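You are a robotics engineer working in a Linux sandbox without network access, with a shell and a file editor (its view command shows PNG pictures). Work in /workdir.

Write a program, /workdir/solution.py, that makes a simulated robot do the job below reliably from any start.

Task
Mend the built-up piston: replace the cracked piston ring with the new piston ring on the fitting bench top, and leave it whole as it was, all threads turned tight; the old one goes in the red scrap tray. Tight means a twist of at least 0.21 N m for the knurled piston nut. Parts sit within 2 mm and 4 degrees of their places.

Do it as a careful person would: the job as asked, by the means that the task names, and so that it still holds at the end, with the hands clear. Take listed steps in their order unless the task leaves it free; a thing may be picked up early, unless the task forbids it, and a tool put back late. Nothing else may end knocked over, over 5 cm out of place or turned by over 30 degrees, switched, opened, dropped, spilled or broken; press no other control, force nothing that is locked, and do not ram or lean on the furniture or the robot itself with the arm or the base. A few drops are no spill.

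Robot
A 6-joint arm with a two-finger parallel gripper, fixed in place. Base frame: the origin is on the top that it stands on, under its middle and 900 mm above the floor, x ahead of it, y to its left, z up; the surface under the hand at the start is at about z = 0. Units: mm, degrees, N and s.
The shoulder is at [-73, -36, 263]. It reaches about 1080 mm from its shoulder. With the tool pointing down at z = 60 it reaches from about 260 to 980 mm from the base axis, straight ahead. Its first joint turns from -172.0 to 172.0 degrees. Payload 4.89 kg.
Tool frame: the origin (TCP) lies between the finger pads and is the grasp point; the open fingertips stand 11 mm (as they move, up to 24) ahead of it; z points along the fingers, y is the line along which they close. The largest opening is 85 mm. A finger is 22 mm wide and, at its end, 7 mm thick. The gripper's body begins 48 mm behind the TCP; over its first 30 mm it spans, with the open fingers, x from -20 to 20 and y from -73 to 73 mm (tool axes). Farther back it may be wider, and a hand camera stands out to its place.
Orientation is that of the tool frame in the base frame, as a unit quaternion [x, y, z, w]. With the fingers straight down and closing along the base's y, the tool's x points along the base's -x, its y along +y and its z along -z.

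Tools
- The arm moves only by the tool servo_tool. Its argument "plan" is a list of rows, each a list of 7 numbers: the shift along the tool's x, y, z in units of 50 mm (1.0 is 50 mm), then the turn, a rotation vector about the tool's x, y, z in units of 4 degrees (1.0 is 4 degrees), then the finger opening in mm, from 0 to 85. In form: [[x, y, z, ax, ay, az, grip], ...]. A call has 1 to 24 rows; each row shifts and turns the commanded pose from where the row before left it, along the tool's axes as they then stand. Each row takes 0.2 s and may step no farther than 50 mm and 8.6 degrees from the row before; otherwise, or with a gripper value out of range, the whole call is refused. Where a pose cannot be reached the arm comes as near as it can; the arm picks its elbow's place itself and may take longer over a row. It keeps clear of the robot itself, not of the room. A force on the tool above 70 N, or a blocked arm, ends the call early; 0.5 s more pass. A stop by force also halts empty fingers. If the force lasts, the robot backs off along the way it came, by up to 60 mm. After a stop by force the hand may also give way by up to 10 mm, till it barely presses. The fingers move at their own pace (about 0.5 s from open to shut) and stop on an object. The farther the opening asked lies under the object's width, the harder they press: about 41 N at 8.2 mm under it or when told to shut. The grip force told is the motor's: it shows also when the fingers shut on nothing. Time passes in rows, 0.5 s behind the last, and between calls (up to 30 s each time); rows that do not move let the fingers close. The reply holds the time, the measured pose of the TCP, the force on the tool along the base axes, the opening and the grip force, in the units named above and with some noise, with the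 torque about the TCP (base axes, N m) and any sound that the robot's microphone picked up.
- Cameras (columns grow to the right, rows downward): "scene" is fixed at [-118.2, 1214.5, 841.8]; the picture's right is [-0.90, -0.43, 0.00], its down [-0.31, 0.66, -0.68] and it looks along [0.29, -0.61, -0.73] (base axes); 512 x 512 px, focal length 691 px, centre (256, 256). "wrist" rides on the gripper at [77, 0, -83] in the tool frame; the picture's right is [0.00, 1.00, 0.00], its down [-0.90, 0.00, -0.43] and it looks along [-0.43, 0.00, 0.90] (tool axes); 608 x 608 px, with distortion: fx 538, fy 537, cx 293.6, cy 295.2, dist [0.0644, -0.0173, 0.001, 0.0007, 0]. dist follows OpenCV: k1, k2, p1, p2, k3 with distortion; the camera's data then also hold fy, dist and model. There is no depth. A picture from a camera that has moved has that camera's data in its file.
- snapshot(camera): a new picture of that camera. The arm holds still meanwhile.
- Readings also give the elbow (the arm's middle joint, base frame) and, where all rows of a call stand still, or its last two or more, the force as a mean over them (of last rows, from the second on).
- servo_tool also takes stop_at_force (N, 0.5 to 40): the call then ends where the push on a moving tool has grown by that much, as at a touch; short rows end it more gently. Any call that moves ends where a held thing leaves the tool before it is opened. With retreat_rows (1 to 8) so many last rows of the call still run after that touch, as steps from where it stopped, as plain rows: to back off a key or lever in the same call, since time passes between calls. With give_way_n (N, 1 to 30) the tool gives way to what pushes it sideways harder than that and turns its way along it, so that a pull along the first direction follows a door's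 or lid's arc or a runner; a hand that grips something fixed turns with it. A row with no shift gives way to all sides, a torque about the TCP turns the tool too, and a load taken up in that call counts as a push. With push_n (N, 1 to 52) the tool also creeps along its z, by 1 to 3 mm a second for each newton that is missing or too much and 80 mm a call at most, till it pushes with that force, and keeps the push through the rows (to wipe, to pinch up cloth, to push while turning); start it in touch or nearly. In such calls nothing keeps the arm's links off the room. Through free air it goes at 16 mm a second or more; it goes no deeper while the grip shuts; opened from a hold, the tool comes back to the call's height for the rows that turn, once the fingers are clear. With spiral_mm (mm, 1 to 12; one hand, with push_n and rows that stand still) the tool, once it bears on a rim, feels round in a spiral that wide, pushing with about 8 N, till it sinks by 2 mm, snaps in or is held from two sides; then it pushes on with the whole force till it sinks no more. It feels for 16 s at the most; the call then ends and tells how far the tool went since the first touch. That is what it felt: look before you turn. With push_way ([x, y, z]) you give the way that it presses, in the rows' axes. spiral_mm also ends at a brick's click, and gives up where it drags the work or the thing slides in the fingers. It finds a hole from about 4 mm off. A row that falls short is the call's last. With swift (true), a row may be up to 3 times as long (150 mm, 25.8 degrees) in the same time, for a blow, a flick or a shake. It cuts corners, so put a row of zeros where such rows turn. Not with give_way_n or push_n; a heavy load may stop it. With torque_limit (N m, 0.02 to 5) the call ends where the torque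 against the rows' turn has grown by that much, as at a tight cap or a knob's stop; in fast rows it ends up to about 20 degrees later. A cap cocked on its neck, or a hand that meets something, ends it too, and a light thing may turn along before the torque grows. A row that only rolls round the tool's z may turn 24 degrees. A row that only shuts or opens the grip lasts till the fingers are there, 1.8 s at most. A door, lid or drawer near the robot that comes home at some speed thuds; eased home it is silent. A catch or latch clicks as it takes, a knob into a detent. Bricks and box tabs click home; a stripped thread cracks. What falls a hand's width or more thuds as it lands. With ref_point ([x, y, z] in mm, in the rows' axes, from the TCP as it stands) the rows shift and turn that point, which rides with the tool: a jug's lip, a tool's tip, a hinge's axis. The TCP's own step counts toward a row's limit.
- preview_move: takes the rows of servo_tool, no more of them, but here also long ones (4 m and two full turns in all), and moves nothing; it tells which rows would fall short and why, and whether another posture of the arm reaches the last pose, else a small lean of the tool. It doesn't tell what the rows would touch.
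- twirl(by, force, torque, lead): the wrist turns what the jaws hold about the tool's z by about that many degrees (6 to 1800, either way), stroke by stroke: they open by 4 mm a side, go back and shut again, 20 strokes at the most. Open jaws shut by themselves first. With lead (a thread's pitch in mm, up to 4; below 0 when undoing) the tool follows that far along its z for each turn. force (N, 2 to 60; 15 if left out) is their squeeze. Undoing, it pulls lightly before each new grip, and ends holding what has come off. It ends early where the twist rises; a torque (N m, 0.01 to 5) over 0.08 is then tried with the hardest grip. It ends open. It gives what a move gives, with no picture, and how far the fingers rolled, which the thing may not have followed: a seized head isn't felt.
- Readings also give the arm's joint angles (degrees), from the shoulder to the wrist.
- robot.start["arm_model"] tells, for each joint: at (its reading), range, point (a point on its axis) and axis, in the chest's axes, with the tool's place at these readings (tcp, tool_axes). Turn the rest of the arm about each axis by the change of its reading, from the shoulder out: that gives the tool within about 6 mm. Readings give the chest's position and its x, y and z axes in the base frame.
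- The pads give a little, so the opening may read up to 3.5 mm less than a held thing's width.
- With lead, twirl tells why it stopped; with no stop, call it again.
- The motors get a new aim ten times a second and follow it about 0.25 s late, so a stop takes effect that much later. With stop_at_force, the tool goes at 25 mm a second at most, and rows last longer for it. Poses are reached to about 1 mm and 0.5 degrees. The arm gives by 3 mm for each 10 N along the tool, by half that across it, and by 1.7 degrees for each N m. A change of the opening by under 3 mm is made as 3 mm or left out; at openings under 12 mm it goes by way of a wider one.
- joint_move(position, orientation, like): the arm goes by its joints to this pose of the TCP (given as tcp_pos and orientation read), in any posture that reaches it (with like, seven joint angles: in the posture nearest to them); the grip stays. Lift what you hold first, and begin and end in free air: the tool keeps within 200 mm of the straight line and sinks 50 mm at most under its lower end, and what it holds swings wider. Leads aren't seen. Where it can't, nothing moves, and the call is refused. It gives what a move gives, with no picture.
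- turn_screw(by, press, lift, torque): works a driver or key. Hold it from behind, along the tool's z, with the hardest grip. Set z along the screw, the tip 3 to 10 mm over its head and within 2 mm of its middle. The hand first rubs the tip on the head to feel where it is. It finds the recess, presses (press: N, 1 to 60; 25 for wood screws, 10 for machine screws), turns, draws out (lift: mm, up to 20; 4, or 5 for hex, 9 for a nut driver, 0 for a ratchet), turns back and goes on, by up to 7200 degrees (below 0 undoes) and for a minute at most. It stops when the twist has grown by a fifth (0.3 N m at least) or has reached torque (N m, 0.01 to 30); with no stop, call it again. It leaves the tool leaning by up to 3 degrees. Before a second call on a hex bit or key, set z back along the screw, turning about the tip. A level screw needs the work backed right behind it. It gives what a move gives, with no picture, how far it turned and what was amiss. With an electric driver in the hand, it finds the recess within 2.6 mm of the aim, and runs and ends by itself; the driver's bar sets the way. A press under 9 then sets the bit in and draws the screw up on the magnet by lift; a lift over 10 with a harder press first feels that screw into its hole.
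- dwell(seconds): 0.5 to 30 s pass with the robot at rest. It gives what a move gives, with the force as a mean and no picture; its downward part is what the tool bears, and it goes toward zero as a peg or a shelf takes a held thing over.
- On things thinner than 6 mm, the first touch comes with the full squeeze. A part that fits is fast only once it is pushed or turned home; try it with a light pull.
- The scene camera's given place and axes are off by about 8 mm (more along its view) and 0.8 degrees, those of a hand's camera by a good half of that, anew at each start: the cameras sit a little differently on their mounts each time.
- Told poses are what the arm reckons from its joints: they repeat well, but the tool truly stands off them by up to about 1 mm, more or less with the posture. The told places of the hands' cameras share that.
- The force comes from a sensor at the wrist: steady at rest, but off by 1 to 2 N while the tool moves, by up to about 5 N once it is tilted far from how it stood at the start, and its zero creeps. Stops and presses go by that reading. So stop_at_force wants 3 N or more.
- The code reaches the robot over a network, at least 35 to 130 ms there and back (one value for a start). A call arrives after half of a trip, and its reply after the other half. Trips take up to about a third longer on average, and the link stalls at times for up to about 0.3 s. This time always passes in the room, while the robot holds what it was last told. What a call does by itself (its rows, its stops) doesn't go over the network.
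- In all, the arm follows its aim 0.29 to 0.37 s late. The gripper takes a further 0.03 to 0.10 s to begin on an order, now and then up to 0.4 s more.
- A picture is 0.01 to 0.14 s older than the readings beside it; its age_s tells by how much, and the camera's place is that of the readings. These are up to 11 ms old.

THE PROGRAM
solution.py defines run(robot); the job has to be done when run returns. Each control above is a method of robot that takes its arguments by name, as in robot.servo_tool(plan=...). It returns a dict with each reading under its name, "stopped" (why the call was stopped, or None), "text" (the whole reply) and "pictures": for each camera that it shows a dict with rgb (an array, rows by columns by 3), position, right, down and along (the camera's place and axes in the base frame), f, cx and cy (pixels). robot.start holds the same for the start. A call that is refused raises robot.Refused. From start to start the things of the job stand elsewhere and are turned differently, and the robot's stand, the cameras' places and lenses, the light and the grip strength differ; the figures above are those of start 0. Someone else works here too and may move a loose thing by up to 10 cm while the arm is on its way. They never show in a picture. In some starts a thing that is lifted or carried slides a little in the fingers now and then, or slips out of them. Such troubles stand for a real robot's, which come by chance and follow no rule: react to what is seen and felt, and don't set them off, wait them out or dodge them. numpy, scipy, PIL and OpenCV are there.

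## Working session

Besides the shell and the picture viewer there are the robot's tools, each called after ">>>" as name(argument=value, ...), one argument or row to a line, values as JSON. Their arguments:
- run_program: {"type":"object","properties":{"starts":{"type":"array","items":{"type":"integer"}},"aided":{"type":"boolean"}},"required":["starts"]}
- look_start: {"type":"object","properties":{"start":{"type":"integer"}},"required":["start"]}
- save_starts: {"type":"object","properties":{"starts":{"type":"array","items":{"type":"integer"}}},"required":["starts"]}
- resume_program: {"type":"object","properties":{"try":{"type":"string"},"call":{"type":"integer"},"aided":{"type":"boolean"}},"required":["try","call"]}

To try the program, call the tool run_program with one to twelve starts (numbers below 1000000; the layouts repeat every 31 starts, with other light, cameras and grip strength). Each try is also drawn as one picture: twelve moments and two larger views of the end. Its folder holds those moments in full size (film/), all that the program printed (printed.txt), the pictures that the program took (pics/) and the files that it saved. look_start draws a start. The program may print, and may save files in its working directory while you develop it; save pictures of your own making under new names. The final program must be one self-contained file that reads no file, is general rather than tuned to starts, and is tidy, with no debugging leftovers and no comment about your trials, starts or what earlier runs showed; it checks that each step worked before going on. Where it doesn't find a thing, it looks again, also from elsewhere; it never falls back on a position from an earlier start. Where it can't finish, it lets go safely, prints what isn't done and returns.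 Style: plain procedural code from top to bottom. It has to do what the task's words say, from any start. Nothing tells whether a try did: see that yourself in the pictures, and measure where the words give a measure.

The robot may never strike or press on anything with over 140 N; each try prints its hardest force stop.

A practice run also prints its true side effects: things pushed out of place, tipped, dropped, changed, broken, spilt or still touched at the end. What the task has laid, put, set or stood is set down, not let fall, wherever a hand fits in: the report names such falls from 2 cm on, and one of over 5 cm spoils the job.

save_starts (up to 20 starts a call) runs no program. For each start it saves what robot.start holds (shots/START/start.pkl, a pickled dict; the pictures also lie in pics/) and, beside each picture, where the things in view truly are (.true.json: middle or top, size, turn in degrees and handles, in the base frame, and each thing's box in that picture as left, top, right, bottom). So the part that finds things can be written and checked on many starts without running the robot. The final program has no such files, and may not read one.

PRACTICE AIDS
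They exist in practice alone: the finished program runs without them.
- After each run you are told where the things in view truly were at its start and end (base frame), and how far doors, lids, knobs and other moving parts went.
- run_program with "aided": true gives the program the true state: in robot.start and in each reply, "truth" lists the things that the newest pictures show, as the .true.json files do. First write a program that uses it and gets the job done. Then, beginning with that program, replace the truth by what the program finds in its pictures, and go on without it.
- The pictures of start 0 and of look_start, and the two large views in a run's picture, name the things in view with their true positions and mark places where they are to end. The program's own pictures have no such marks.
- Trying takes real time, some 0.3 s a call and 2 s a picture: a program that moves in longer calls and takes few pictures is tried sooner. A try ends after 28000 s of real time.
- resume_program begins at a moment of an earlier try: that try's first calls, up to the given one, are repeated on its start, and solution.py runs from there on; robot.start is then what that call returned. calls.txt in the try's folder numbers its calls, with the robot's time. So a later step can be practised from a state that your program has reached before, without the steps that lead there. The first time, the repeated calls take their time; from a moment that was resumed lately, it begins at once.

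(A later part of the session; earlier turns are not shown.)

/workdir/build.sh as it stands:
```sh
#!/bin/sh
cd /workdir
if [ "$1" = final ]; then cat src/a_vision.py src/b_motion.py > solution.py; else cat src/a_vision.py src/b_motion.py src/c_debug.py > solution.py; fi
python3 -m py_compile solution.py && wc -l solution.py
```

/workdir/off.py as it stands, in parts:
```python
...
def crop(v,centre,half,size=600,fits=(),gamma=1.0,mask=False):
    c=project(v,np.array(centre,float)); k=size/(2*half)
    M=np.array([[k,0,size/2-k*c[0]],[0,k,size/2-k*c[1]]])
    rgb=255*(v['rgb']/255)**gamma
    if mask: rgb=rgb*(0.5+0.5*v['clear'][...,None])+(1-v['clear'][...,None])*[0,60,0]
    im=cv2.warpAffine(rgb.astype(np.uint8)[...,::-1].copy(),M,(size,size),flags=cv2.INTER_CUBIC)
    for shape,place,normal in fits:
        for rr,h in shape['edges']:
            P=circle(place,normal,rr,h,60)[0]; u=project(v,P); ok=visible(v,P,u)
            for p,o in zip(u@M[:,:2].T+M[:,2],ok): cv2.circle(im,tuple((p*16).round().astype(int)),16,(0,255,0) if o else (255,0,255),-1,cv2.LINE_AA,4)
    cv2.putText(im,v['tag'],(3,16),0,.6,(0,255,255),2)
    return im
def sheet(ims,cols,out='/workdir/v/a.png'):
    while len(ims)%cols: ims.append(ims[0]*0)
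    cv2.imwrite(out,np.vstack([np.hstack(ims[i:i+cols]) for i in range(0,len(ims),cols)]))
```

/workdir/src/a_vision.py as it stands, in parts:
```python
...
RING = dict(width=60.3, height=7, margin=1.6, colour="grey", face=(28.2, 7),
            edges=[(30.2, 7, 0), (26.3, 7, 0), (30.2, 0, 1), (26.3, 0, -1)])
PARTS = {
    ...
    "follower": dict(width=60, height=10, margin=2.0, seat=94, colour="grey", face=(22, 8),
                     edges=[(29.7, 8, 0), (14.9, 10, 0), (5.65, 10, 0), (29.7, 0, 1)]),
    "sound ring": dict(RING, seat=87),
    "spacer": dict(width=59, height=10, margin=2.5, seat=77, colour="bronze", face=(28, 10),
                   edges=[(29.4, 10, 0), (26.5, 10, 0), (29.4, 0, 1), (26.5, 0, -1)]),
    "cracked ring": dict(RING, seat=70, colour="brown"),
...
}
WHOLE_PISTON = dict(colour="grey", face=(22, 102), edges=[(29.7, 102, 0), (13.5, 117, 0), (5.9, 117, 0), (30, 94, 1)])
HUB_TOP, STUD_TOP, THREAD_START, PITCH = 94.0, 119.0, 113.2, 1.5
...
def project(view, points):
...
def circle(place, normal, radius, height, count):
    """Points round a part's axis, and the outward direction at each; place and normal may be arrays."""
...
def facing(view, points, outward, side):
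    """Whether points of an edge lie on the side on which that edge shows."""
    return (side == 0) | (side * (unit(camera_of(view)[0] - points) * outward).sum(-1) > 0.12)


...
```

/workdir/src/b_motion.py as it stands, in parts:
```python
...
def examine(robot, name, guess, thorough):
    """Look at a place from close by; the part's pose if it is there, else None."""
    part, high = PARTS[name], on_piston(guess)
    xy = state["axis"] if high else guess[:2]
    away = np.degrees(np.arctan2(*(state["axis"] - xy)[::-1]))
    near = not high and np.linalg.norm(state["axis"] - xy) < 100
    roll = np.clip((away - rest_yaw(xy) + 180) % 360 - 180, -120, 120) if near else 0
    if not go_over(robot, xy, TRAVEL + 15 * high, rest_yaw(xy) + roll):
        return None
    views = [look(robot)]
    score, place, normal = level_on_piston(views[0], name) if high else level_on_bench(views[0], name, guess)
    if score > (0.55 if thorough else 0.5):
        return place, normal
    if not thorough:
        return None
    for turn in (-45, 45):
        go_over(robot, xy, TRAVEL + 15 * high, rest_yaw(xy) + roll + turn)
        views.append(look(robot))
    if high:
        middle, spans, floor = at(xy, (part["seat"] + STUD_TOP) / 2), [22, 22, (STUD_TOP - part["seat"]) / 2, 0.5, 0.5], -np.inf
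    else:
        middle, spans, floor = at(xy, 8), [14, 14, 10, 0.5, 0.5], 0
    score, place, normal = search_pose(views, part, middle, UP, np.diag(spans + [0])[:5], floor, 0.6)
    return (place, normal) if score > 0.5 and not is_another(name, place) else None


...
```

View /workdir/v/a.png

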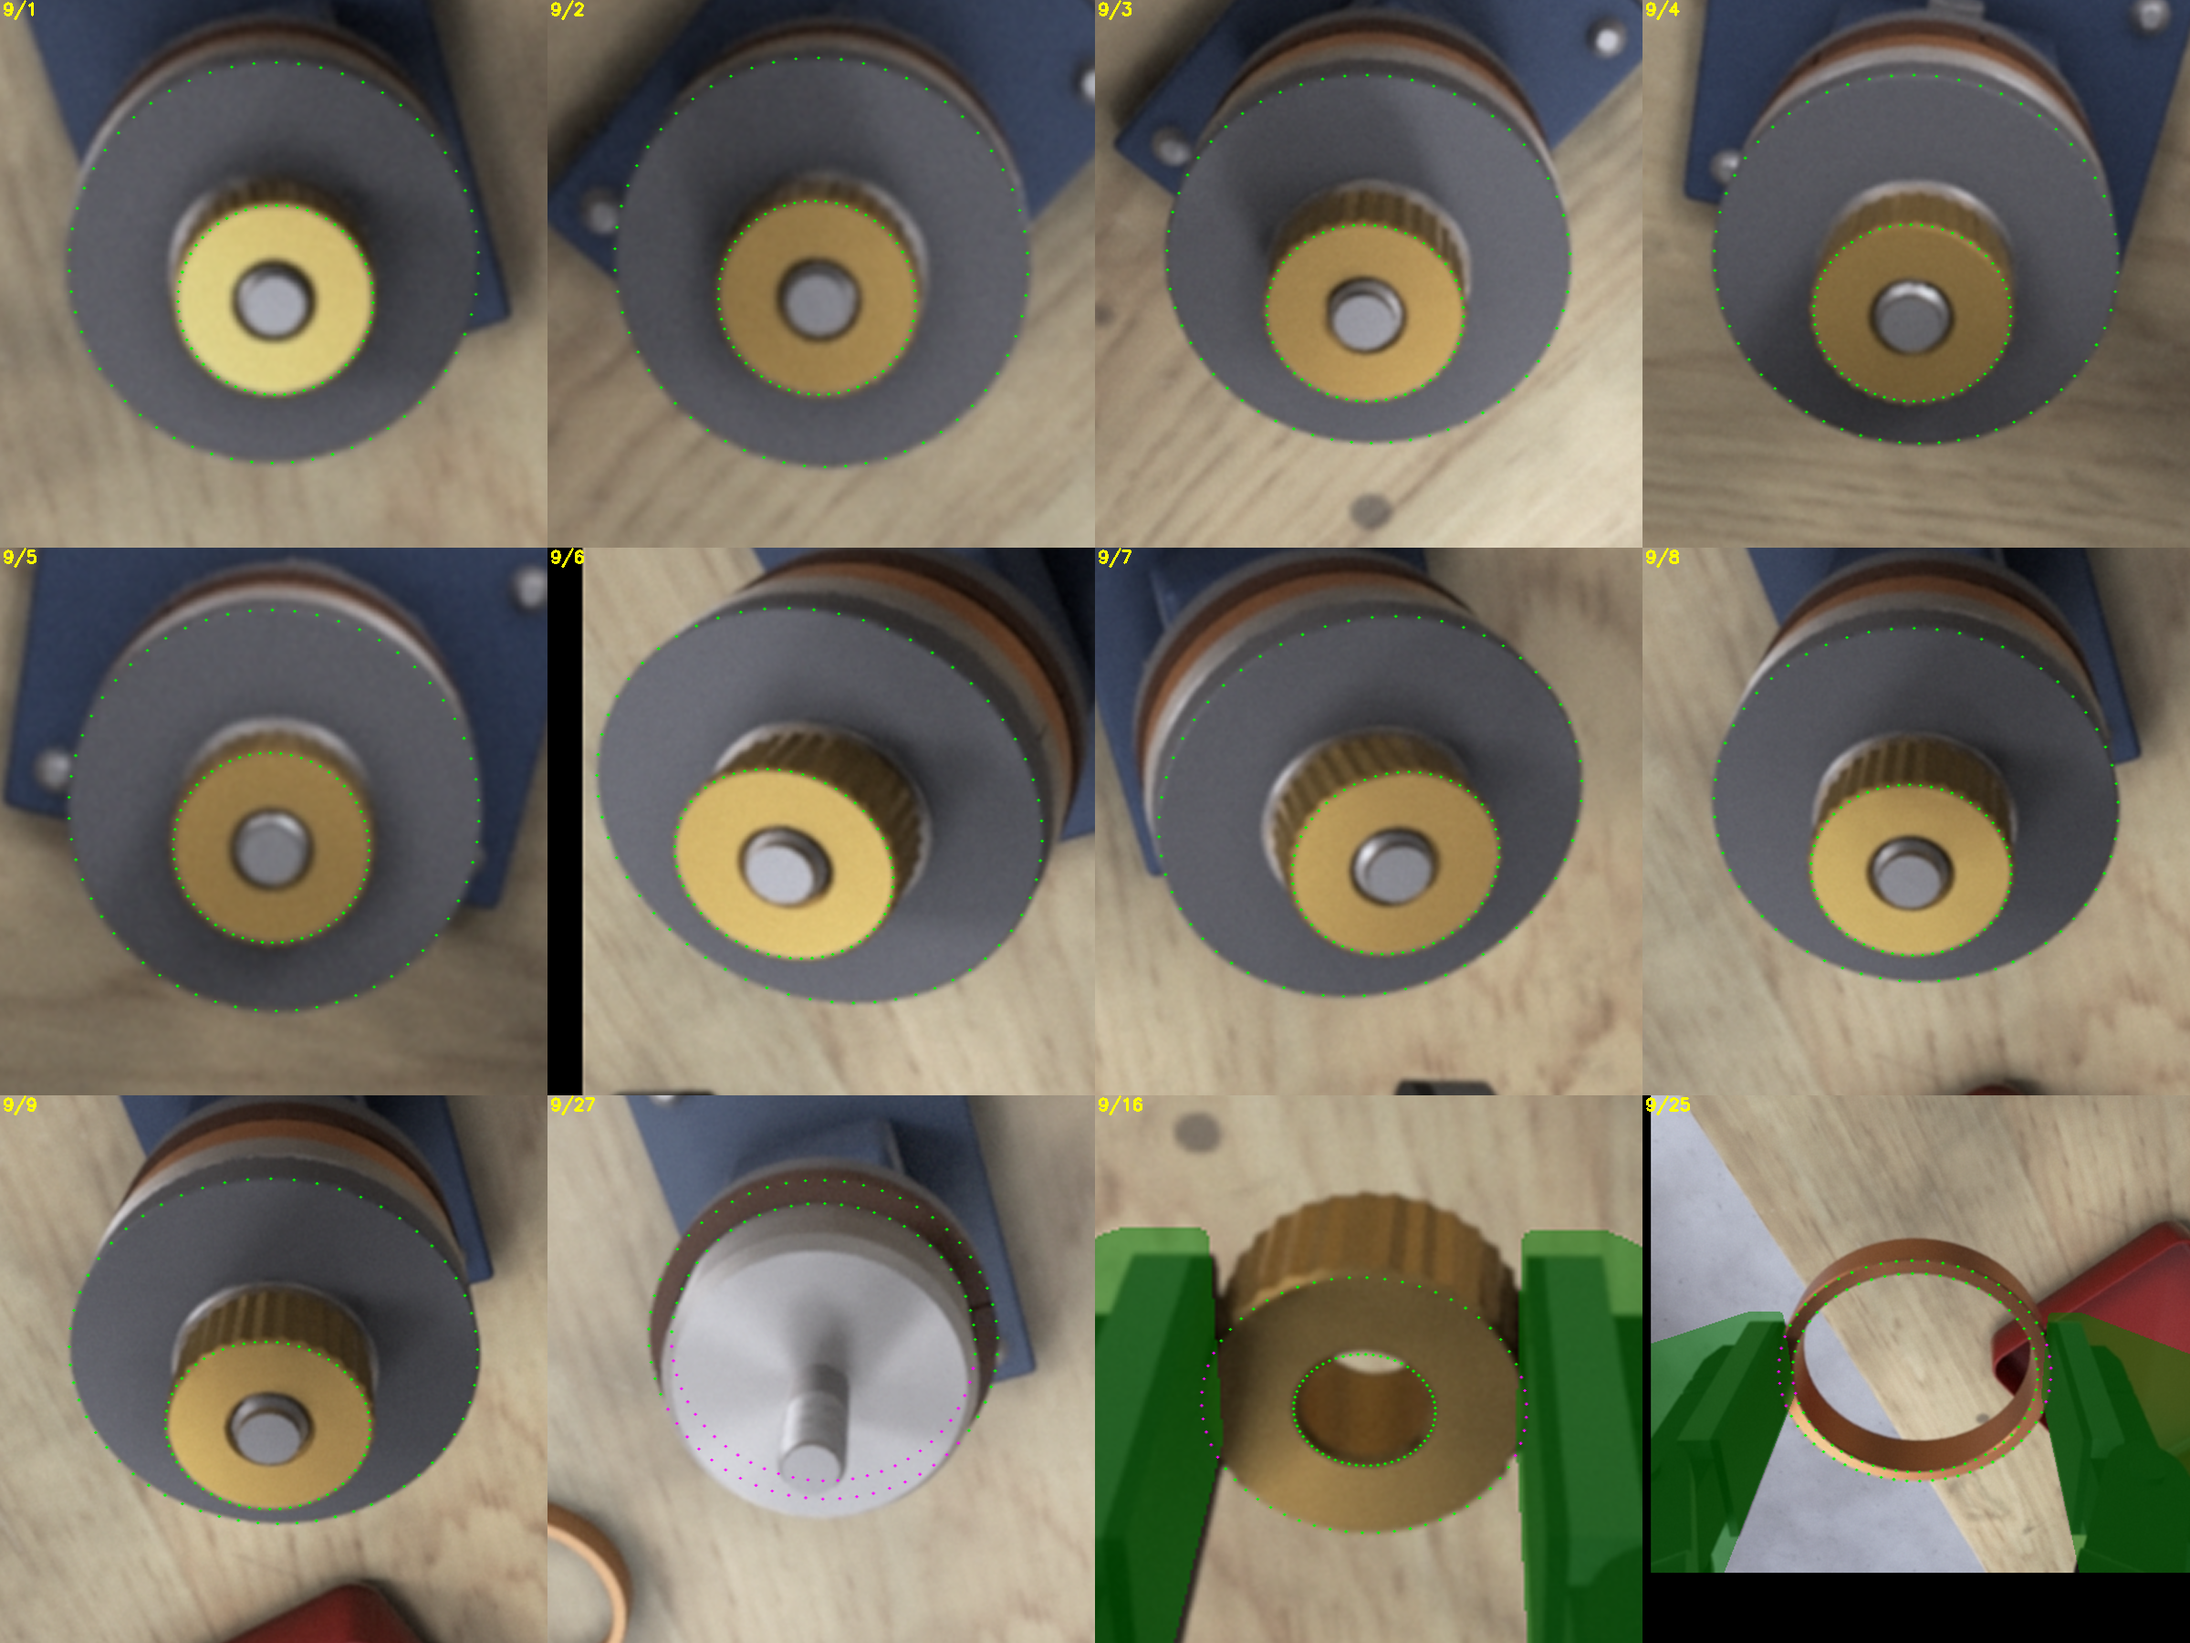

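```bash
cd /workdir && python3 - <<'E'
s=open('off.py').read()
s=s.replace("for rr,h in shape['edges']:","for rr,h,sd in shape['edges']:")
s=s.replace("P=circle(place,normal,rr,h,60)[0]; u=project(v,P)","P,o=circle(place,normal,rr,h,60); P=P[facing(v,P,o,sd)]; u=project(v,P)")
s=s.replace("def sheet(ims,cols,out='/workdir/v/a.png'):","def sheet(ims,cols,out='/workdir/v/a.png'):\n    ims=list(ims)")
open('off.py','w').write(s)
E
rm v/a.png; python3 t4.py
```

```text
10 new ring [ 74.24 365.12  -0.  ] 0.73 [30.2,7,0: -0.08 -0.03 -0.05] [26.3,7,0: -0.11 -0.15 -0.13] [30.2,0,1: -0.96   -     -  ] [26.3,0,-1:   -    0.68 -0.47]
17 nut [-25.8 635.1  -0. ] 0.81 [13.5,13,0: -0.03 -0.10 -0.09] [5.9,13,0: -0.15 -0.19 -0.14] [13.8,0,1: -0.22   -     -  ]
20 follower [-31.85 514.76   0.  ] 0.74 [29.7,8,0:  0.10  0.16  0.28] [14.9,10,0: -0.23 -0.06 -0.06] [5.65,10,0: -0.17 -0.29 -0.19] [29.7,0,1:  0.16   -     -  ]
23 sound ring [207.18 490.54  -0.  ] 0.71 [30.2,7,0: -0.13 -0.08 -0.10] [26.3,7,0: -0.11 -0.17 -0.08] [30.2,0,1: -1.00   -     -  ] [26.3,0,-1:   -    0.90 -0.80]
26 spacer [207.44 646.19  -0.  ] 0.75 [29.4,10,0: -0.06 -0.01 -0.01] [26.5,10,0: -0.20 -0.24 -0.20] [29.4,0,1:  0.03   -     -  ] [26.5,0,-1:   -    0.97 -0.20]
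16 nut (array([ 0.01,  0.34, 27.41]), array([-0.01, -0.  , -1.  ])) 0.58 [13.5,13,0: -0.04  0.06 -0.13] [5.9,13,0:  0.16  0.19  0.12] [13.8,0,1: -0.04   -     -  ]
19 follower (array([-0.04,  0.21, 21.9 ]), array([ 0.  , -0.01, -1.  ])) 0.68 [29.7,8,0: -0.04  0.09 -0.01] [14.9,10,0:  0.23 -0.08 -0.04] [5.65,10,0:  0.03 -0.14  0.23] [29.7,0,1:  0.03   -     -  ]
22 sound ring (array([-0.37, -0.11, 20.09]), array([ 0., -0., -1.])) 0.66 [30.2,7,0: -0.11 -0.04 -0.20] [26.3,7,0:  0.03 -0.16  0.01] [30.2,0,1:  0.10   -     -  ] [26.3,0,-1:   -    0.03  0.07]
25 spacer (array([-1.15,  0.06, 22.12]), array([ 0.  ,  0.01, -1.  ])) 0.64 [29.4,10,0: -0.04  0.10 -0.04] [26.5,10,0: -0.03 -0.11 -0.00] [29.4,0,1:  0.23   -     -  ] [26.5,0,-1:   -   -0.13  0.07]
1 [ 93.73 568.51   0.95] 0.76 [29.7,102,0:  0.14  0.21 -0.06] [13.5,117,0:  0.19  0.07 -0.09] [5.9,117,0:  0.13  0.02 -0.01] [30,94,1:  0.19   -     -  ]
2 [ 93.66 569.29   1.09] 0.73 [29.7,102,0: -0.12  0.30  0.08] [13.5,117,0:  0.10  0.06  0.06] [5.9,117,0:  0.02  0.13  0.22] [30,94,1:   -     -     -  ]
3 [ 93.49 569.03   0.22] 0.73 [29.7,102,0:  0.05  0.19 -0.02] [13.5,117,0:  0.08  0.05 -0.02] [5.9,117,0:  0.12 -0.04  0.08] [30,94,1: -0.12   -     -  ]
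4 [ 94.58 569.1    2.12] 0.56 [29.7,102,0:   -    0.32  0.28] [13.5,117,0:  0.28  0.29  0.33] [5.9,117,0:   -    0.05 -0.69] [30,94,1: -0.49   -     -  ]
5 [ 95.12 569.     4.28] 0.73 [29.7,102,0:  0.96  0.32  0.10] [13.5,117,0:  0.35  0.19  0.10] [5.9,117,0: -0.84  0.13 -1.08] [30,94,1: -0.21   -     -  ]
6 [ 93.67 569.07  -0.16] 0.68 [29.7,102,0: -0.05  0.23 -0.06] [13.5,117,0: -0.07 -0.01 -0.06] [5.9,117,0: -0.02 -0.04   -  ] [30,94,1: -0.09   -     -  ]
7 [ 93.76 569.     0.11] 0.64 [29.7,102,0: -0.06  0.18  0.00] [13.5,117,0:  0.09 -0.00  0.06] [5.9,117,0: -0.22  0.05  0.23] [30,94,1: -0.38   -     -  ]
8 [ 93.73 568.96  -0.05] 0.66 [29.7,102,0: -0.13  0.16 -0.04] [13.5,117,0: -0.11 -0.03 -0.01] [5.9,117,0: -0.01  0.06   -  ] [30,94,1: -0.17   -     -  ]
9 [ 93.46 569.2   -0.26] 0.60 [29.7,102,0: -0.01  0.03 -0.13] [13.5,117,0:  0.18 -0.00 -0.11] [5.9,117,0: -0.00  0.03   -  ] [30,94,1: -0.22   -     -  ]
```

```bash
cd /workdir && python3 - <<'E'
s=open('src/a_vision.py').read()
s=s.replace("edges=[(30.2, 7, 0), (26.3, 7, 0), (30.2, 0, 1), (26.3, 0, -1)]","edges=[(30.15, 7, 0), (26.25, 7, 0), (30.25, 0, 1), (26.3, 0, -1)]")
s=s.replace("edges=[(29.7, 8, 0), (14.9, 10, 0), (5.65, 10, 0), (29.7, 0, 1)]","edges=[(29.8, 8, 0), (14.9, 10, 0), (5.6, 10, 0), (29.8, 0, 1)]")
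s=s.replace("edges=[(29.4, 10, 0), (26.5, 10, 0), (29.4, 0, 1), (26.5, 0, -1)]","edges=[(29.4, 10, 0), (26.4, 10, 0), (29.55, 0, 1), (26.45, 0, -1)]")
s=s.replace("edges=[(29.7, 102, 0), (13.5, 117, 0), (5.9, 117, 0), (30, 94, 1)]","edges=[(29.8, 102, 0), (13.55, 117, 0), (5.9, 117, 0), (29.8, 94, 1)]")
open('src/a_vision.py','w').write(s)
s=open('src/b_motion.py').read()
s=s.replace("if score > (0.55 if thorough else 0.5):","if score > (0.38 if high else 0.5):")
open('src/b_motion.py','w').write(s)
E
./build.sh
```

```text
1098 solution.py
```

>>> run_program(
  starts=[1,0,2,3],
  aided=true,
)

```text
start 1: the program ran to its end; ended at 442 s after 157 calls; force stops 0; side effects: none; picture: runs/010_start1/film.png
truly, at the start (base frame, mm): piston ring middle [74.0, 366.0, 4.0], turned 53.0 degrees; bronze spacer ring middle [94.0, 570.0, 82.0], turned 90.0 degrees; piston ring middle [94.0, 570.0, 90.0], turned 90.0 degrees; piston follower middle [94.0, 570.0, 99.0], turned 90.0 degrees; knurled piston nut middle [94.0, 570.0, 110.0], turned 90.0 degrees; cracked piston ring middle [94.0, 570.0, 74.0], turned 90.0 degrees; scrap tray top [154.0, 784.0, 4.0], turned 106.0 degrees; red scrap tray middle [154.0, 784.0, 13.0], turned 106.0 degrees
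truly, at the end (base frame, mm): piston ring middle [74.0, 366.0, 4.0], turned 53.0 degrees; bronze spacer ring middle [208.0, 647.0, 5.0], turned 106.0 degrees; piston ring middle [207.0, 492.0, 4.0], turned 75.0 degrees; piston follower middle [-33.0, 516.0, 5.0], turned 102.0 degrees; knurled piston nut middle [-27.0, 634.0, 7.0], turned 102.0 degrees; cracked piston ring middle [154.0, 783.0, 8.0], turned 67.0 degrees; scrap tray top [154.0, 784.0, 4.0], turned 106.0 degrees; red scrap tray middle [154.0, 784.0, 13.0], turned 106.0 degrees; ink pad middle [-186.0, 540.0, 8.0], turned 90.0 degrees; rubber stamp middle [-186.0, 670.0, 39.0], turned 90.0 degrees; second fitting bench drawer middle [82.0, 673.0, -122.0], slid to 0.0 (shut 0.0, open 445.0); job card middle [-186.0, 370.0, 0.0], turned 96.0 degrees
truly, parts that move: second fitting bench drawer slides from 0 (shut) to 445 (open) mm: 0 at the start, 0 to 0 on the way, 0 at the end; left fitting bench drawer slides from 0 (shut) to 445 (open) mm: 0 at the start, 0 to 0 on the way, 0 at the end
 part [207.84 647.22  -0.72] F [-0.9, 0.4, 1.2] Tz 0.02 w 58.8 38.4 j7 -24.0 stopped in row 6: the force on the tool changed by as much as was aske []
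      set_down([207.71 646.96   0.  ]) -> True  #26
      level_on_bench(spacer [207.84 647.22   0.  ]) -> (0.73, [207.35 646.38  -0.  ], [0. 0. 1.])  #27
    examine(spacer [207.84 647.22   0.  ] False) -> ([207.35 646.38  -0.  ], [0. 0. 1.])  #27
> bring(cracked ring) t=366 call=112
      search_pose() -> (0.52, [ 93.75 569.14  69.72], [-0.  0.  1.])  #28
    examine(cracked ring [ 93.71 568.96  70.  ] False) -> ([ 93.75 569.14  69.72], [-0.  0.  1.])  #28
  > pick_up(cracked ring [ 93.75 569.14  69.72] [-0.  0.  1.]) t=368 call=114
      best_approach(cracked ring [ 93.75 569.14  69.72] [-0.  0.  1.] (0, -8, 8, -16)) -> (73.12, [-0.  0.  1.])  #28
    pick_up(cracked ring [ 93.75 569.14  69.72] [-0.  0.  1.]) -> True  #28
  > put_in_tray() t=380 call=120
      find_tray([153.71 784.96] 130) -> (0.75, [153.71 782.96], 105.00)  #29
        search_pose() -> (0.63, [153.16 784.59 180.2 ], [-0.   -0.01  1.  ])  #30
      measure_hold() -> ({}, True) hold ([ 0.04 -0.27 20.9 ], [ 0.01  0.   -1.  ]) tilt 0.6 #30
        best_approach(cracked ring [153.71 782.96   4.  ] [0. 0. 1.] (0, -4, 4, -8)) -> (49.46, [0. 0. 1.])  #30
         . servo_tool {'stop_at_force': 4} t 389.8 [153.5, 783.0, 24.0] part [153.47 782.65   3.1 ] F [-0.8, 0.2, 1.8] Tz 0.01 w 60.3 38.8 j7 23.6 stopped in row 6: the force on the tool changed by as much as was aske []
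      set_down([153.71 782.96   4.  ]) -> True  #30
      level_on_bench(cracked ring [153.47 782.65   0.  ]) -> (0.39, [153.18 782.26   4.  ], [0. 0. 1.])  #31
    examine(cracked ring [153.47 782.65   0.  ] False) -> None  #31
      level_on_bench(cracked ring [154.12 783.64   0.  ]) -> (0.38, [153.62 782.44   4.  ], [0. 0. 1.])  #33
      search_pose() -> (0.39, [153.57 782.41   3.53], [0.01 0.01 1.  ])  #35
    examine(cracked ring [154.12 783.64   0.  ] True) -> None  #35
      level_on_bench(cracked ring [198.26 495.76  -0.  ]) -> (0.10, [215.81 492.73  -0.  ], [0. 0. 1.])  #38
      search_pose() -> (0.35, [206.78 490.44   0.18], [0.01 0.02 1.  ])  #40
    examine(cracked ring [198.26 495.76  -0.  ] True) -> None  #40
Stopped: the cracked ring was not found. Not done: put the cracked ring in the tray; fit the new ring; fit the spacer; fit the sound ring; fit the follower; fit and tighten the nut.
> withdraw() t=440 call=156
END t 442.0 calls 157 pics 44 cpu 52.108719486

start 0: the program ran to its end; ended at 759 s after 288 calls; force stops 0; side effects: none; picture: runs/010_start0/film.png
truly, at the start (base frame, mm): piston ring middle [36.0, 708.0, 4.0], turned 40.0 degrees; bronze spacer ring middle [144.0, 670.0, 82.0], turned 90.0 degrees; piston ring middle [144.0, 670.0, 90.0], turned 90.0 degrees; piston follower middle [144.0, 670.0, 99.0], turned 90.0 degrees; knurled piston nut middle [144.0, 670.0, 110.0], turned 90.0 degrees; cracked piston ring middle [144.0, 670.0, 74.0], turned 90.0 degrees; scrap tray top [204.0, 914.0, 4.0], turned 115.0 degrees; ear defenders middle [-296.0, 490.0, 418.0], turned -90.0 degrees; steel parts dish middle [-176.0, 300.0, 21.0], turned 90.0 degrees; job card middle [-136.0, 470.0, 0.0], turned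 96.0 degrees; ink pad middle [-136.0, 640.0, 8.0], turned 90.0 degrees
truly, at the end (base frame, mm): piston ring middle [145.0, 670.0, 73.0], turned 109.0 degrees; bronze spacer ring middle [145.0, 670.0, 82.0], turned 87.0 degrees; piston ring middle [144.0, 670.0, 90.0], turned 87.0 degrees; piston follower middle [144.0, 670.0, 99.0], turned 87.0 degrees; knurled piston nut middle [144.0, 670.0, 110.0], turned -99.0 degrees; cracked piston ring middle [203.0, 917.0, 8.0], turned 70.0 degrees; scrap tray top [204.0, 914.0, 4.0], turned 115.0 degrees; red scrap tray middle [204.0, 914.0, 13.0], turned 115.0 degrees; ink pad middle [-136.0, 640.0, 8.0], turned 90.0 degrees; rubber stamp middle [-136.0, 770.0, 39.0], turned 90.0 degrees; job card middle [-136.0, 470.0, 0.0], turned 96.0 degrees
0.5, 0.0, 0.0] Tz 0.0 w 27.2 40.5 j7 21.9  []
       . servo_tool {} t 730.6 [143.8, 670.7, 130.5] part None F [1.3, -0.3, 0.1] Tz 0.13 w 26.9 40.6 j7 24.8  []
       . servo_tool {} t 731.9 [143.9, 670.7, 130.5] part None F [0.7, -0.5, -0.7] Tz 0.15 w 26.9 40.5 j7 27.9  []
       . servo_tool {} t 733.0 [143.9, 670.7, 130.5] part None F [0.2, -0.6, -0.4] Tz 0.16 w 26.9 41.1 j7 30.0  []
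       . servo_tool {} t 734.1 [143.9, 670.6, 130.5] part None F [0.6, -0.6, -0.4] Tz 0.16 w 26.9 41.0 j7 31.6  []
       . servo_tool {} t 735.3 [143.9, 670.6, 130.5] part None F [0.1, 0.6, -0.2] Tz 0.18 w 26.9 40.8 j7 33.8  []
       . servo_tool {} t 736.4 [143.9, 670.6, 130.5] part None F [0.1, -0.8, -0.5] Tz 0.16 w 26.9 41.0 j7 35.8  []
       . servo_tool {} t 737.5 [144.0, 670.6, 130.5] part None F [-0.1, -1.2, 0.0] Tz 0.18 w 26.9 40.7 j7 37.7  []
       . servo_tool {} t 738.7 [144.0, 670.6, 130.5] part None F [0.2, -0.3, 0.0] Tz 0.18 w 26.9 41.3 j7 39.6  []
       . servo_tool {} t 740.6 [144.0, 670.5, 130.5] part None F [-0.1, -0.2, -0.8] Tz 0.09 w 26.9 41.2 j7 41.9  []
       . servo_tool {} t 741.9 [144.0, 670.5, 130.5] part None F [0.9, -0.9, -3.9] Tz 0.22 w 26.9 40.8 j7 44.5  []
       . servo_tool {} t 743.0 [144.0, 670.5, 130.5] part None F [0.0, -0.3, -4.2] Tz 0.23 w 26.9 41.0 j7 46.5  []
       . servo_tool {} t 744.2 [144.0, 670.4, 130.5] part None F [0.2, -0.5, -3.9] Tz 0.26 w 26.9 41.2 j7 48.6  []
       . servo_tool {} t 745.3 [144.0, 670.4, 130.5] part None F [0.9, -0.6, -4.3] Tz 0.26 w 26.9 41.1 j7 50.5  []
       . servo_tool {} t 746.4 [144.0, 670.4, 130.5] part None F [0.6, -0.7, -3.8] Tz 0.26 w 26.2 41.0 j7 52.4  []
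       . servo_tool {} t 747.5 [144.0, 670.4, 130.5] part None F [0.0, -0.5, -4.6] Tz 0.24 w 26.2 40.2 j7 54.6  []
       . servo_tool {} t 748.6 [144.0, 670.4, 130.5] part None F [0.0, -0.7, -3.8] Tz 0.3 w 26.2 40.0 j7 56.6  []
       . servo_tool {} t 749.8 [144.0, 670.3, 130.5] part None F [0.5, -0.8, -4.0] Tz 0.27 w 26.2 40.7 j7 58.4  []
       . servo_tool {} t 750.9 [144.0, 670.3, 130.4] part None F [0.2, -1.1, -3.4] Tz 0.28 w 26.2 40.9 j7 60.5  []
       . servo_tool {} t 752.0 [144.0, 670.3, 130.4] part None F [0.4, -0.6, -3.8] Tz 0.36 w 26.2 40.3 j7 62.5  []
    tighten() -> 0.34  #51
      search_pose() -> (0.67, [144.64 670.17 103.69], [0. 0. 1.])  #52
    meet_nut() -> 103.69  #52
  screw_on() -> 0.34  #52
The piston is mended and its nut is tight.
> withdraw() t=756 call=286
END t 758.9 calls 288 pics 53 cpu 55.837487589

start 2: the program ran to its end; ended at 802 s after 301 calls; force stops 0; side effects: none; picture: runs/010_start2/film.png
truly, at the start (base frame, mm): piston ring middle [572.0, -45.0, 4.0], turned -114.0 degrees; bronze spacer ring middle [670.0, -144.0, 82.0], turned 0.0 degrees; piston ring middle [670.0, -144.0, 90.0], turned 0.0 degrees; piston follower middle [670.0, -144.0, 99.0], turned 0.0 degrees; knurled piston nut middle [670.0, -144.0, 110.0], turned 0.0 degrees; cracked piston ring middle [670.0, -144.0, 74.0], turned 0.0 degrees; scrap tray top [865.0, -214.0, 4.0], turned -37.0 degrees; pipe wrench middle [770.0, 303.0, 341.0], turned -71.0 degrees; job card middle [470.0, 136.0, 0.0], turned 6.0 degrees; ink pad middle [640.0, 136.0, 8.0], turned 0.0 degrees; steel parts dish middle [300.0, 176.0, 21.0], turned 0.0 degrees; rubber stamp middle [770.0, 136.0, 39.0], turned 0.0 degrees
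truly, at the end (base frame, mm): piston ring middle [670.0, -143.0, 73.0], turned -120.0 degrees; bronze spacer ring middle [669.0, -145.0, 82.0], turned -1.0 degrees; piston ring middle [670.0, -144.0, 90.0], turned -2.0 degrees; piston follower middle [670.0, -144.0, 99.0], turned 23.0 degrees; knurled piston nut middle [670.0, -144.0, 110.0], turned -8.0 degrees; cracked piston ring middle [864.0, -211.0, 8.0], turned 42.0 degrees; scrap tray top [865.0, -214.0, 4.0], turned -37.0 degrees; red scrap tray middle [865.0, -214.0, 13.0], turned -37.0 degrees; ink pad middle [640.0, 136.0, 8.0], turned 0.0 degrees; rubber stamp middle [770.0, 136.0, 39.0], turned 0.0 degrees; second fitting bench drawer middle [773.0, -132.0, -122.0], slid to 0.0 (shut 0.0, open 445.0); job card middle [470.0, 136.0, 0.0], turned 6.0 degrees
truly, parts that move: second fitting bench drawer slides from 0 (shut) to 445 (open) mm: 0 at the start, 0 to 0 on the way, 0 at the end; left fitting bench drawer slides from 0 (shut) to 445 (open) mm: 0 at the start, 0 to 0 on the way, 0 at the end
 47.3 j7 13.8  []
       . servo_tool {} t 772.9 [669.7, -143.7, 130.2] part None F [-0.9, -1.5, -0.2] Tz 0.09 w 26.9 46.8 j7 16.7  []
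       . servo_tool {} t 774.3 [669.7, -143.7, 130.2] part None F [0.2, 0.0, 0.7] Tz 0.16 w 26.9 47.3 j7 19.5  []
       . servo_tool {} t 775.5 [669.7, -143.6, 130.2] part None F [0.6, 0.0, -0.2] Tz 0.12 w 26.9 47.3 j7 21.5  []
       . servo_tool {} t 777.0 [669.7, -143.6, 130.2] part None F [0.5, -0.4, -0.3] Tz 0.14 w 26.9 47.2 j7 24.4  []
       . servo_tool {} t 778.2 [669.7, -143.6, 130.2] part None F [-0.3, -1.3, -0.4] Tz 0.13 w 26.9 46.7 j7 26.5  []
       . servo_tool {} t 779.5 [669.7, -143.6, 130.2] part None F [0.2, -0.4, -0.8] Tz 0.16 w 26.9 46.8 j7 28.5  []
       . servo_tool {} t 780.7 [669.7, -143.6, 130.2] part None F [-0.7, -0.9, 0.3] Tz 0.15 w 26.9 46.6 j7 30.5  []
       . servo_tool {} t 781.9 [669.8, -143.6, 130.2] part None F [0.5, 0.1, -0.6] Tz 0.19 w 26.9 46.9 j7 32.4  []
       . servo_tool {} t 783.1 [669.8, -143.6, 130.1] part None F [-0.1, -0.6, 0.4] Tz 0.2 w 26.9 47.1 j7 34.6  []
       . servo_tool {} t 784.4 [669.8, -143.6, 130.1] part None F [0.1, -0.4, -0.3] Tz 0.15 w 26.9 46.5 j7 36.5  []
       . servo_tool {} t 785.6 [669.8, -143.6, 130.1] part None F [0.2, -0.8, -0.5] Tz 0.18 w 26.9 46.5 j7 38.4  []
       . servo_tool {} t 786.8 [669.8, -143.6, 130.1] part None F [0.3, -0.6, -0.7] Tz 0.22 w 26.9 47.3 j7 40.5  []
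       . servo_tool {} t 788.0 [669.8, -143.6, 130.1] part None F [0.2, -0.4, -0.6] Tz 0.24 w 26.9 46.9 j7 42.5  []
       . servo_tool {} t 789.3 [669.8, -143.6, 130.1] part None F [0.0, -0.6, -1.2] Tz 0.26 w 26.3 46.8 j7 44.3  []
       . servo_tool {} t 790.5 [669.9, -143.6, 130.1] part None F [0.1, -0.7, -0.5] Tz 0.24 w 26.3 46.8 j7 46.4  []
       . servo_tool {} t 791.8 [669.9, -143.5, 130.1] part None F [-0.7, -0.2, -0.5] Tz 0.26 w 26.3 46.9 j7 48.4  []
       . servo_tool {} t 793.0 [669.9, -143.5, 130.1] part None F [-0.6, -1.0, -0.4] Tz 0.29 w 26.3 47.3 j7 50.4  []
       . servo_tool {} t 794.2 [669.9, -143.5, 130.1] part None F [-0.4, -0.6, -0.6] Tz 0.24 w 26.3 47.1 j7 52.4  []
       . servo_tool {} t 795.5 [669.9, -143.5, 130.1] part None F [0.0, -0.8, -0.1] Tz 0.33 w 26.3 47.5 j7 54.3  []
    tighten() -> 0.33  #55
      search_pose() -> (0.58, [ 669.56 -144.44  103.01], [-0.  0.  1.])  #56
    meet_nut() -> 103.01  #56
  screw_on() -> 0.33  #56
The piston is mended and its nut is tight.
> withdraw() t=798 call=299
END t 802.1 calls 301 pics 57 cpu 55.137673122

start 3: the program ran to its end; ended at 990 s after 322 calls; force stops 0; side effects: none; picture: runs/010_start3/film.png
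truly, at the start (base frame, mm): piston ring middle [645.0, -238.0, 4.0], turned -15.0 degrees; bronze spacer ring middle [620.0, -144.0, 82.0], turned 0.0 degrees; piston ring middle [620.0, -144.0, 90.0], turned 0.0 degrees; piston follower middle [620.0, -144.0, 99.0], turned 0.0 degrees; knurled piston nut middle [620.0, -144.0, 110.0], turned 0.0 degrees; cracked piston ring middle [620.0, -144.0, 74.0], turned 0.0 degrees; scrap tray top [802.0, -249.0, 4.0], turned 8.0 degrees; ink pad middle [590.0, 136.0, 8.0], turned 0.0 degrees; red scrap tray middle [802.0, -249.0, 13.0], turned 8.0 degrees
truly, at the end (base frame, mm): piston ring middle [620.0, -144.0, 73.0], turned -146.0 degrees; bronze spacer ring middle [620.0, -144.0, 82.0], turned -2.0 degrees; piston ring middle [620.0, -145.0, 90.0], turned -4.0 degrees; piston follower middle [620.0, -144.0, 99.0], turned -5.0 degrees; knurled piston nut middle [620.0, -144.0, 110.0], turned -95.0 degrees; cracked piston ring middle [802.0, -250.0, 8.0], turned -16.0 degrees; scrap tray top [802.0, -249.0, 4.0], turned 8.0 degrees; red scrap tray middle [802.0, -249.0, 13.0], turned 8.0 degrees; ink pad middle [590.0, 136.0, 8.0], turned 0.0 degrees; rubber stamp middle [720.0, 136.0, 39.0], turned 0.0 degrees; second fitting bench drawer middle [723.0, -132.0, -122.0], slid to 0.0 (shut 0.0, open 445.0); job card middle [420.0, 136.0, 0.0], turned 6.0 degrees
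truly, parts that move: second fitting bench drawer slides from 0 (shut) to 445 (open) mm: 0 at the start, 0 to 0 on the way, 0 at the end
.5 j7 31.5  []
       . servo_tool {} t 962.4 [620.1, -144.2, 129.9] part None F [-2.7, -4.1, -0.5] Tz 0.15 w 26.8 37.1 j7 33.6  []
       . servo_tool {} t 963.6 [620.1, -144.2, 129.9] part None F [-2.1, -3.9, 0.1] Tz 0.14 w 26.8 36.9 j7 35.4  []
       . servo_tool {} t 964.8 [620.1, -144.1, 129.9] part None F [-2.7, -3.3, 0.8] Tz 0.15 w 26.8 37.2 j7 37.4  []
       . servo_tool {} t 965.9 [620.1, -144.1, 129.9] part None F [-1.8, -3.9, -0.7] Tz 0.15 w 26.8 36.5 j7 39.3  []
       . servo_tool {} t 967.1 [620.1, -144.1, 129.9] part None F [-2.4, -3.6, 0.1] Tz 0.17 w 26.8 36.9 j7 41.2  []
       . servo_tool {} t 968.3 [620.1, -144.1, 129.9] part None F [-2.4, -3.3, 0.4] Tz 0.16 w 26.8 36.5 j7 43.2  []
       . servo_tool {} t 969.5 [620.0, -144.0, 129.9] part None F [-2.0, -2.9, 0.2] Tz 0.2 w 26.4 36.8 j7 45.4  []
       . servo_tool {} t 970.6 [620.0, -144.0, 129.8] part None F [-1.3, -3.4, 0.2] Tz 0.21 w 26.4 36.4 j7 47.2  []
       . servo_tool {} t 971.8 [620.0, -144.0, 129.8] part None F [-1.7, -3.8, -0.2] Tz 0.22 w 26.4 36.9 j7 49.5  []
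       . servo_tool {} t 973.0 [620.0, -144.0, 129.8] part None F [-2.1, -3.5, -0.3] Tz 0.22 w 26.4 36.8 j7 51.1  []
       . servo_tool {} t 974.1 [620.0, -144.0, 129.8] part None F [-1.4, -3.4, 0.1] Tz 0.23 w 26.4 36.8 j7 53.3  []
       . servo_tool {} t 975.3 [620.0, -144.0, 129.8] part None F [-1.6, -4.5, 0.7] Tz 0.26 w 26.8 37.1 j7 55.3  []
       . servo_tool {} t 976.5 [620.0, -143.9, 129.8] part None F [-1.5, -3.3, 0.1] Tz 0.23 w 26.8 36.6 j7 57.1  []
       . servo_tool {} t 977.6 [620.0, -143.9, 129.8] part None F [-1.5, -3.3, 0.5] Tz 0.26 w 26.8 36.9 j7 59.2  []
       . servo_tool {} t 978.8 [620.0, -143.9, 129.8] part None F [-1.9, -3.6, 0.5] Tz 0.27 w 26.8 37.2 j7 61.2  []
       . servo_tool {} t 980.0 [620.0, -143.9, 129.8] part None F [-1.7, -4.0, 0.4] Tz 0.25 w 26.8 37.1 j7 63.3  []
       . servo_tool {} t 981.2 [620.0, -143.9, 129.8] part None F [-1.4, -2.6, -0.5] Tz 0.3 w 26.8 36.7 j7 65.2  []
       . servo_tool {} t 982.3 [620.1, -143.9, 129.8] part None F [-2.1, -3.5, -1.5] Tz 0.3 w 26.8 36.7 j7 67.1  []
       . servo_tool {} t 983.5 [620.1, -143.9, 129.7] part None F [-2.2, -3.8, 0.0] Tz 0.31 w 26.8 36.4 j7 69.0  []
    tighten() -> 0.33  #57
      search_pose() -> (0.68, [ 620.36 -144.39  103.06], [-0.  0.  1.])  #58
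    meet_nut() -> 103.06  #58
  screw_on() -> 0.33  #58
The piston is mended and its nut is tight.
> withdraw() t=986 call=320
END t 989.9 calls 322 pics 59 cpu 58.201481401
```

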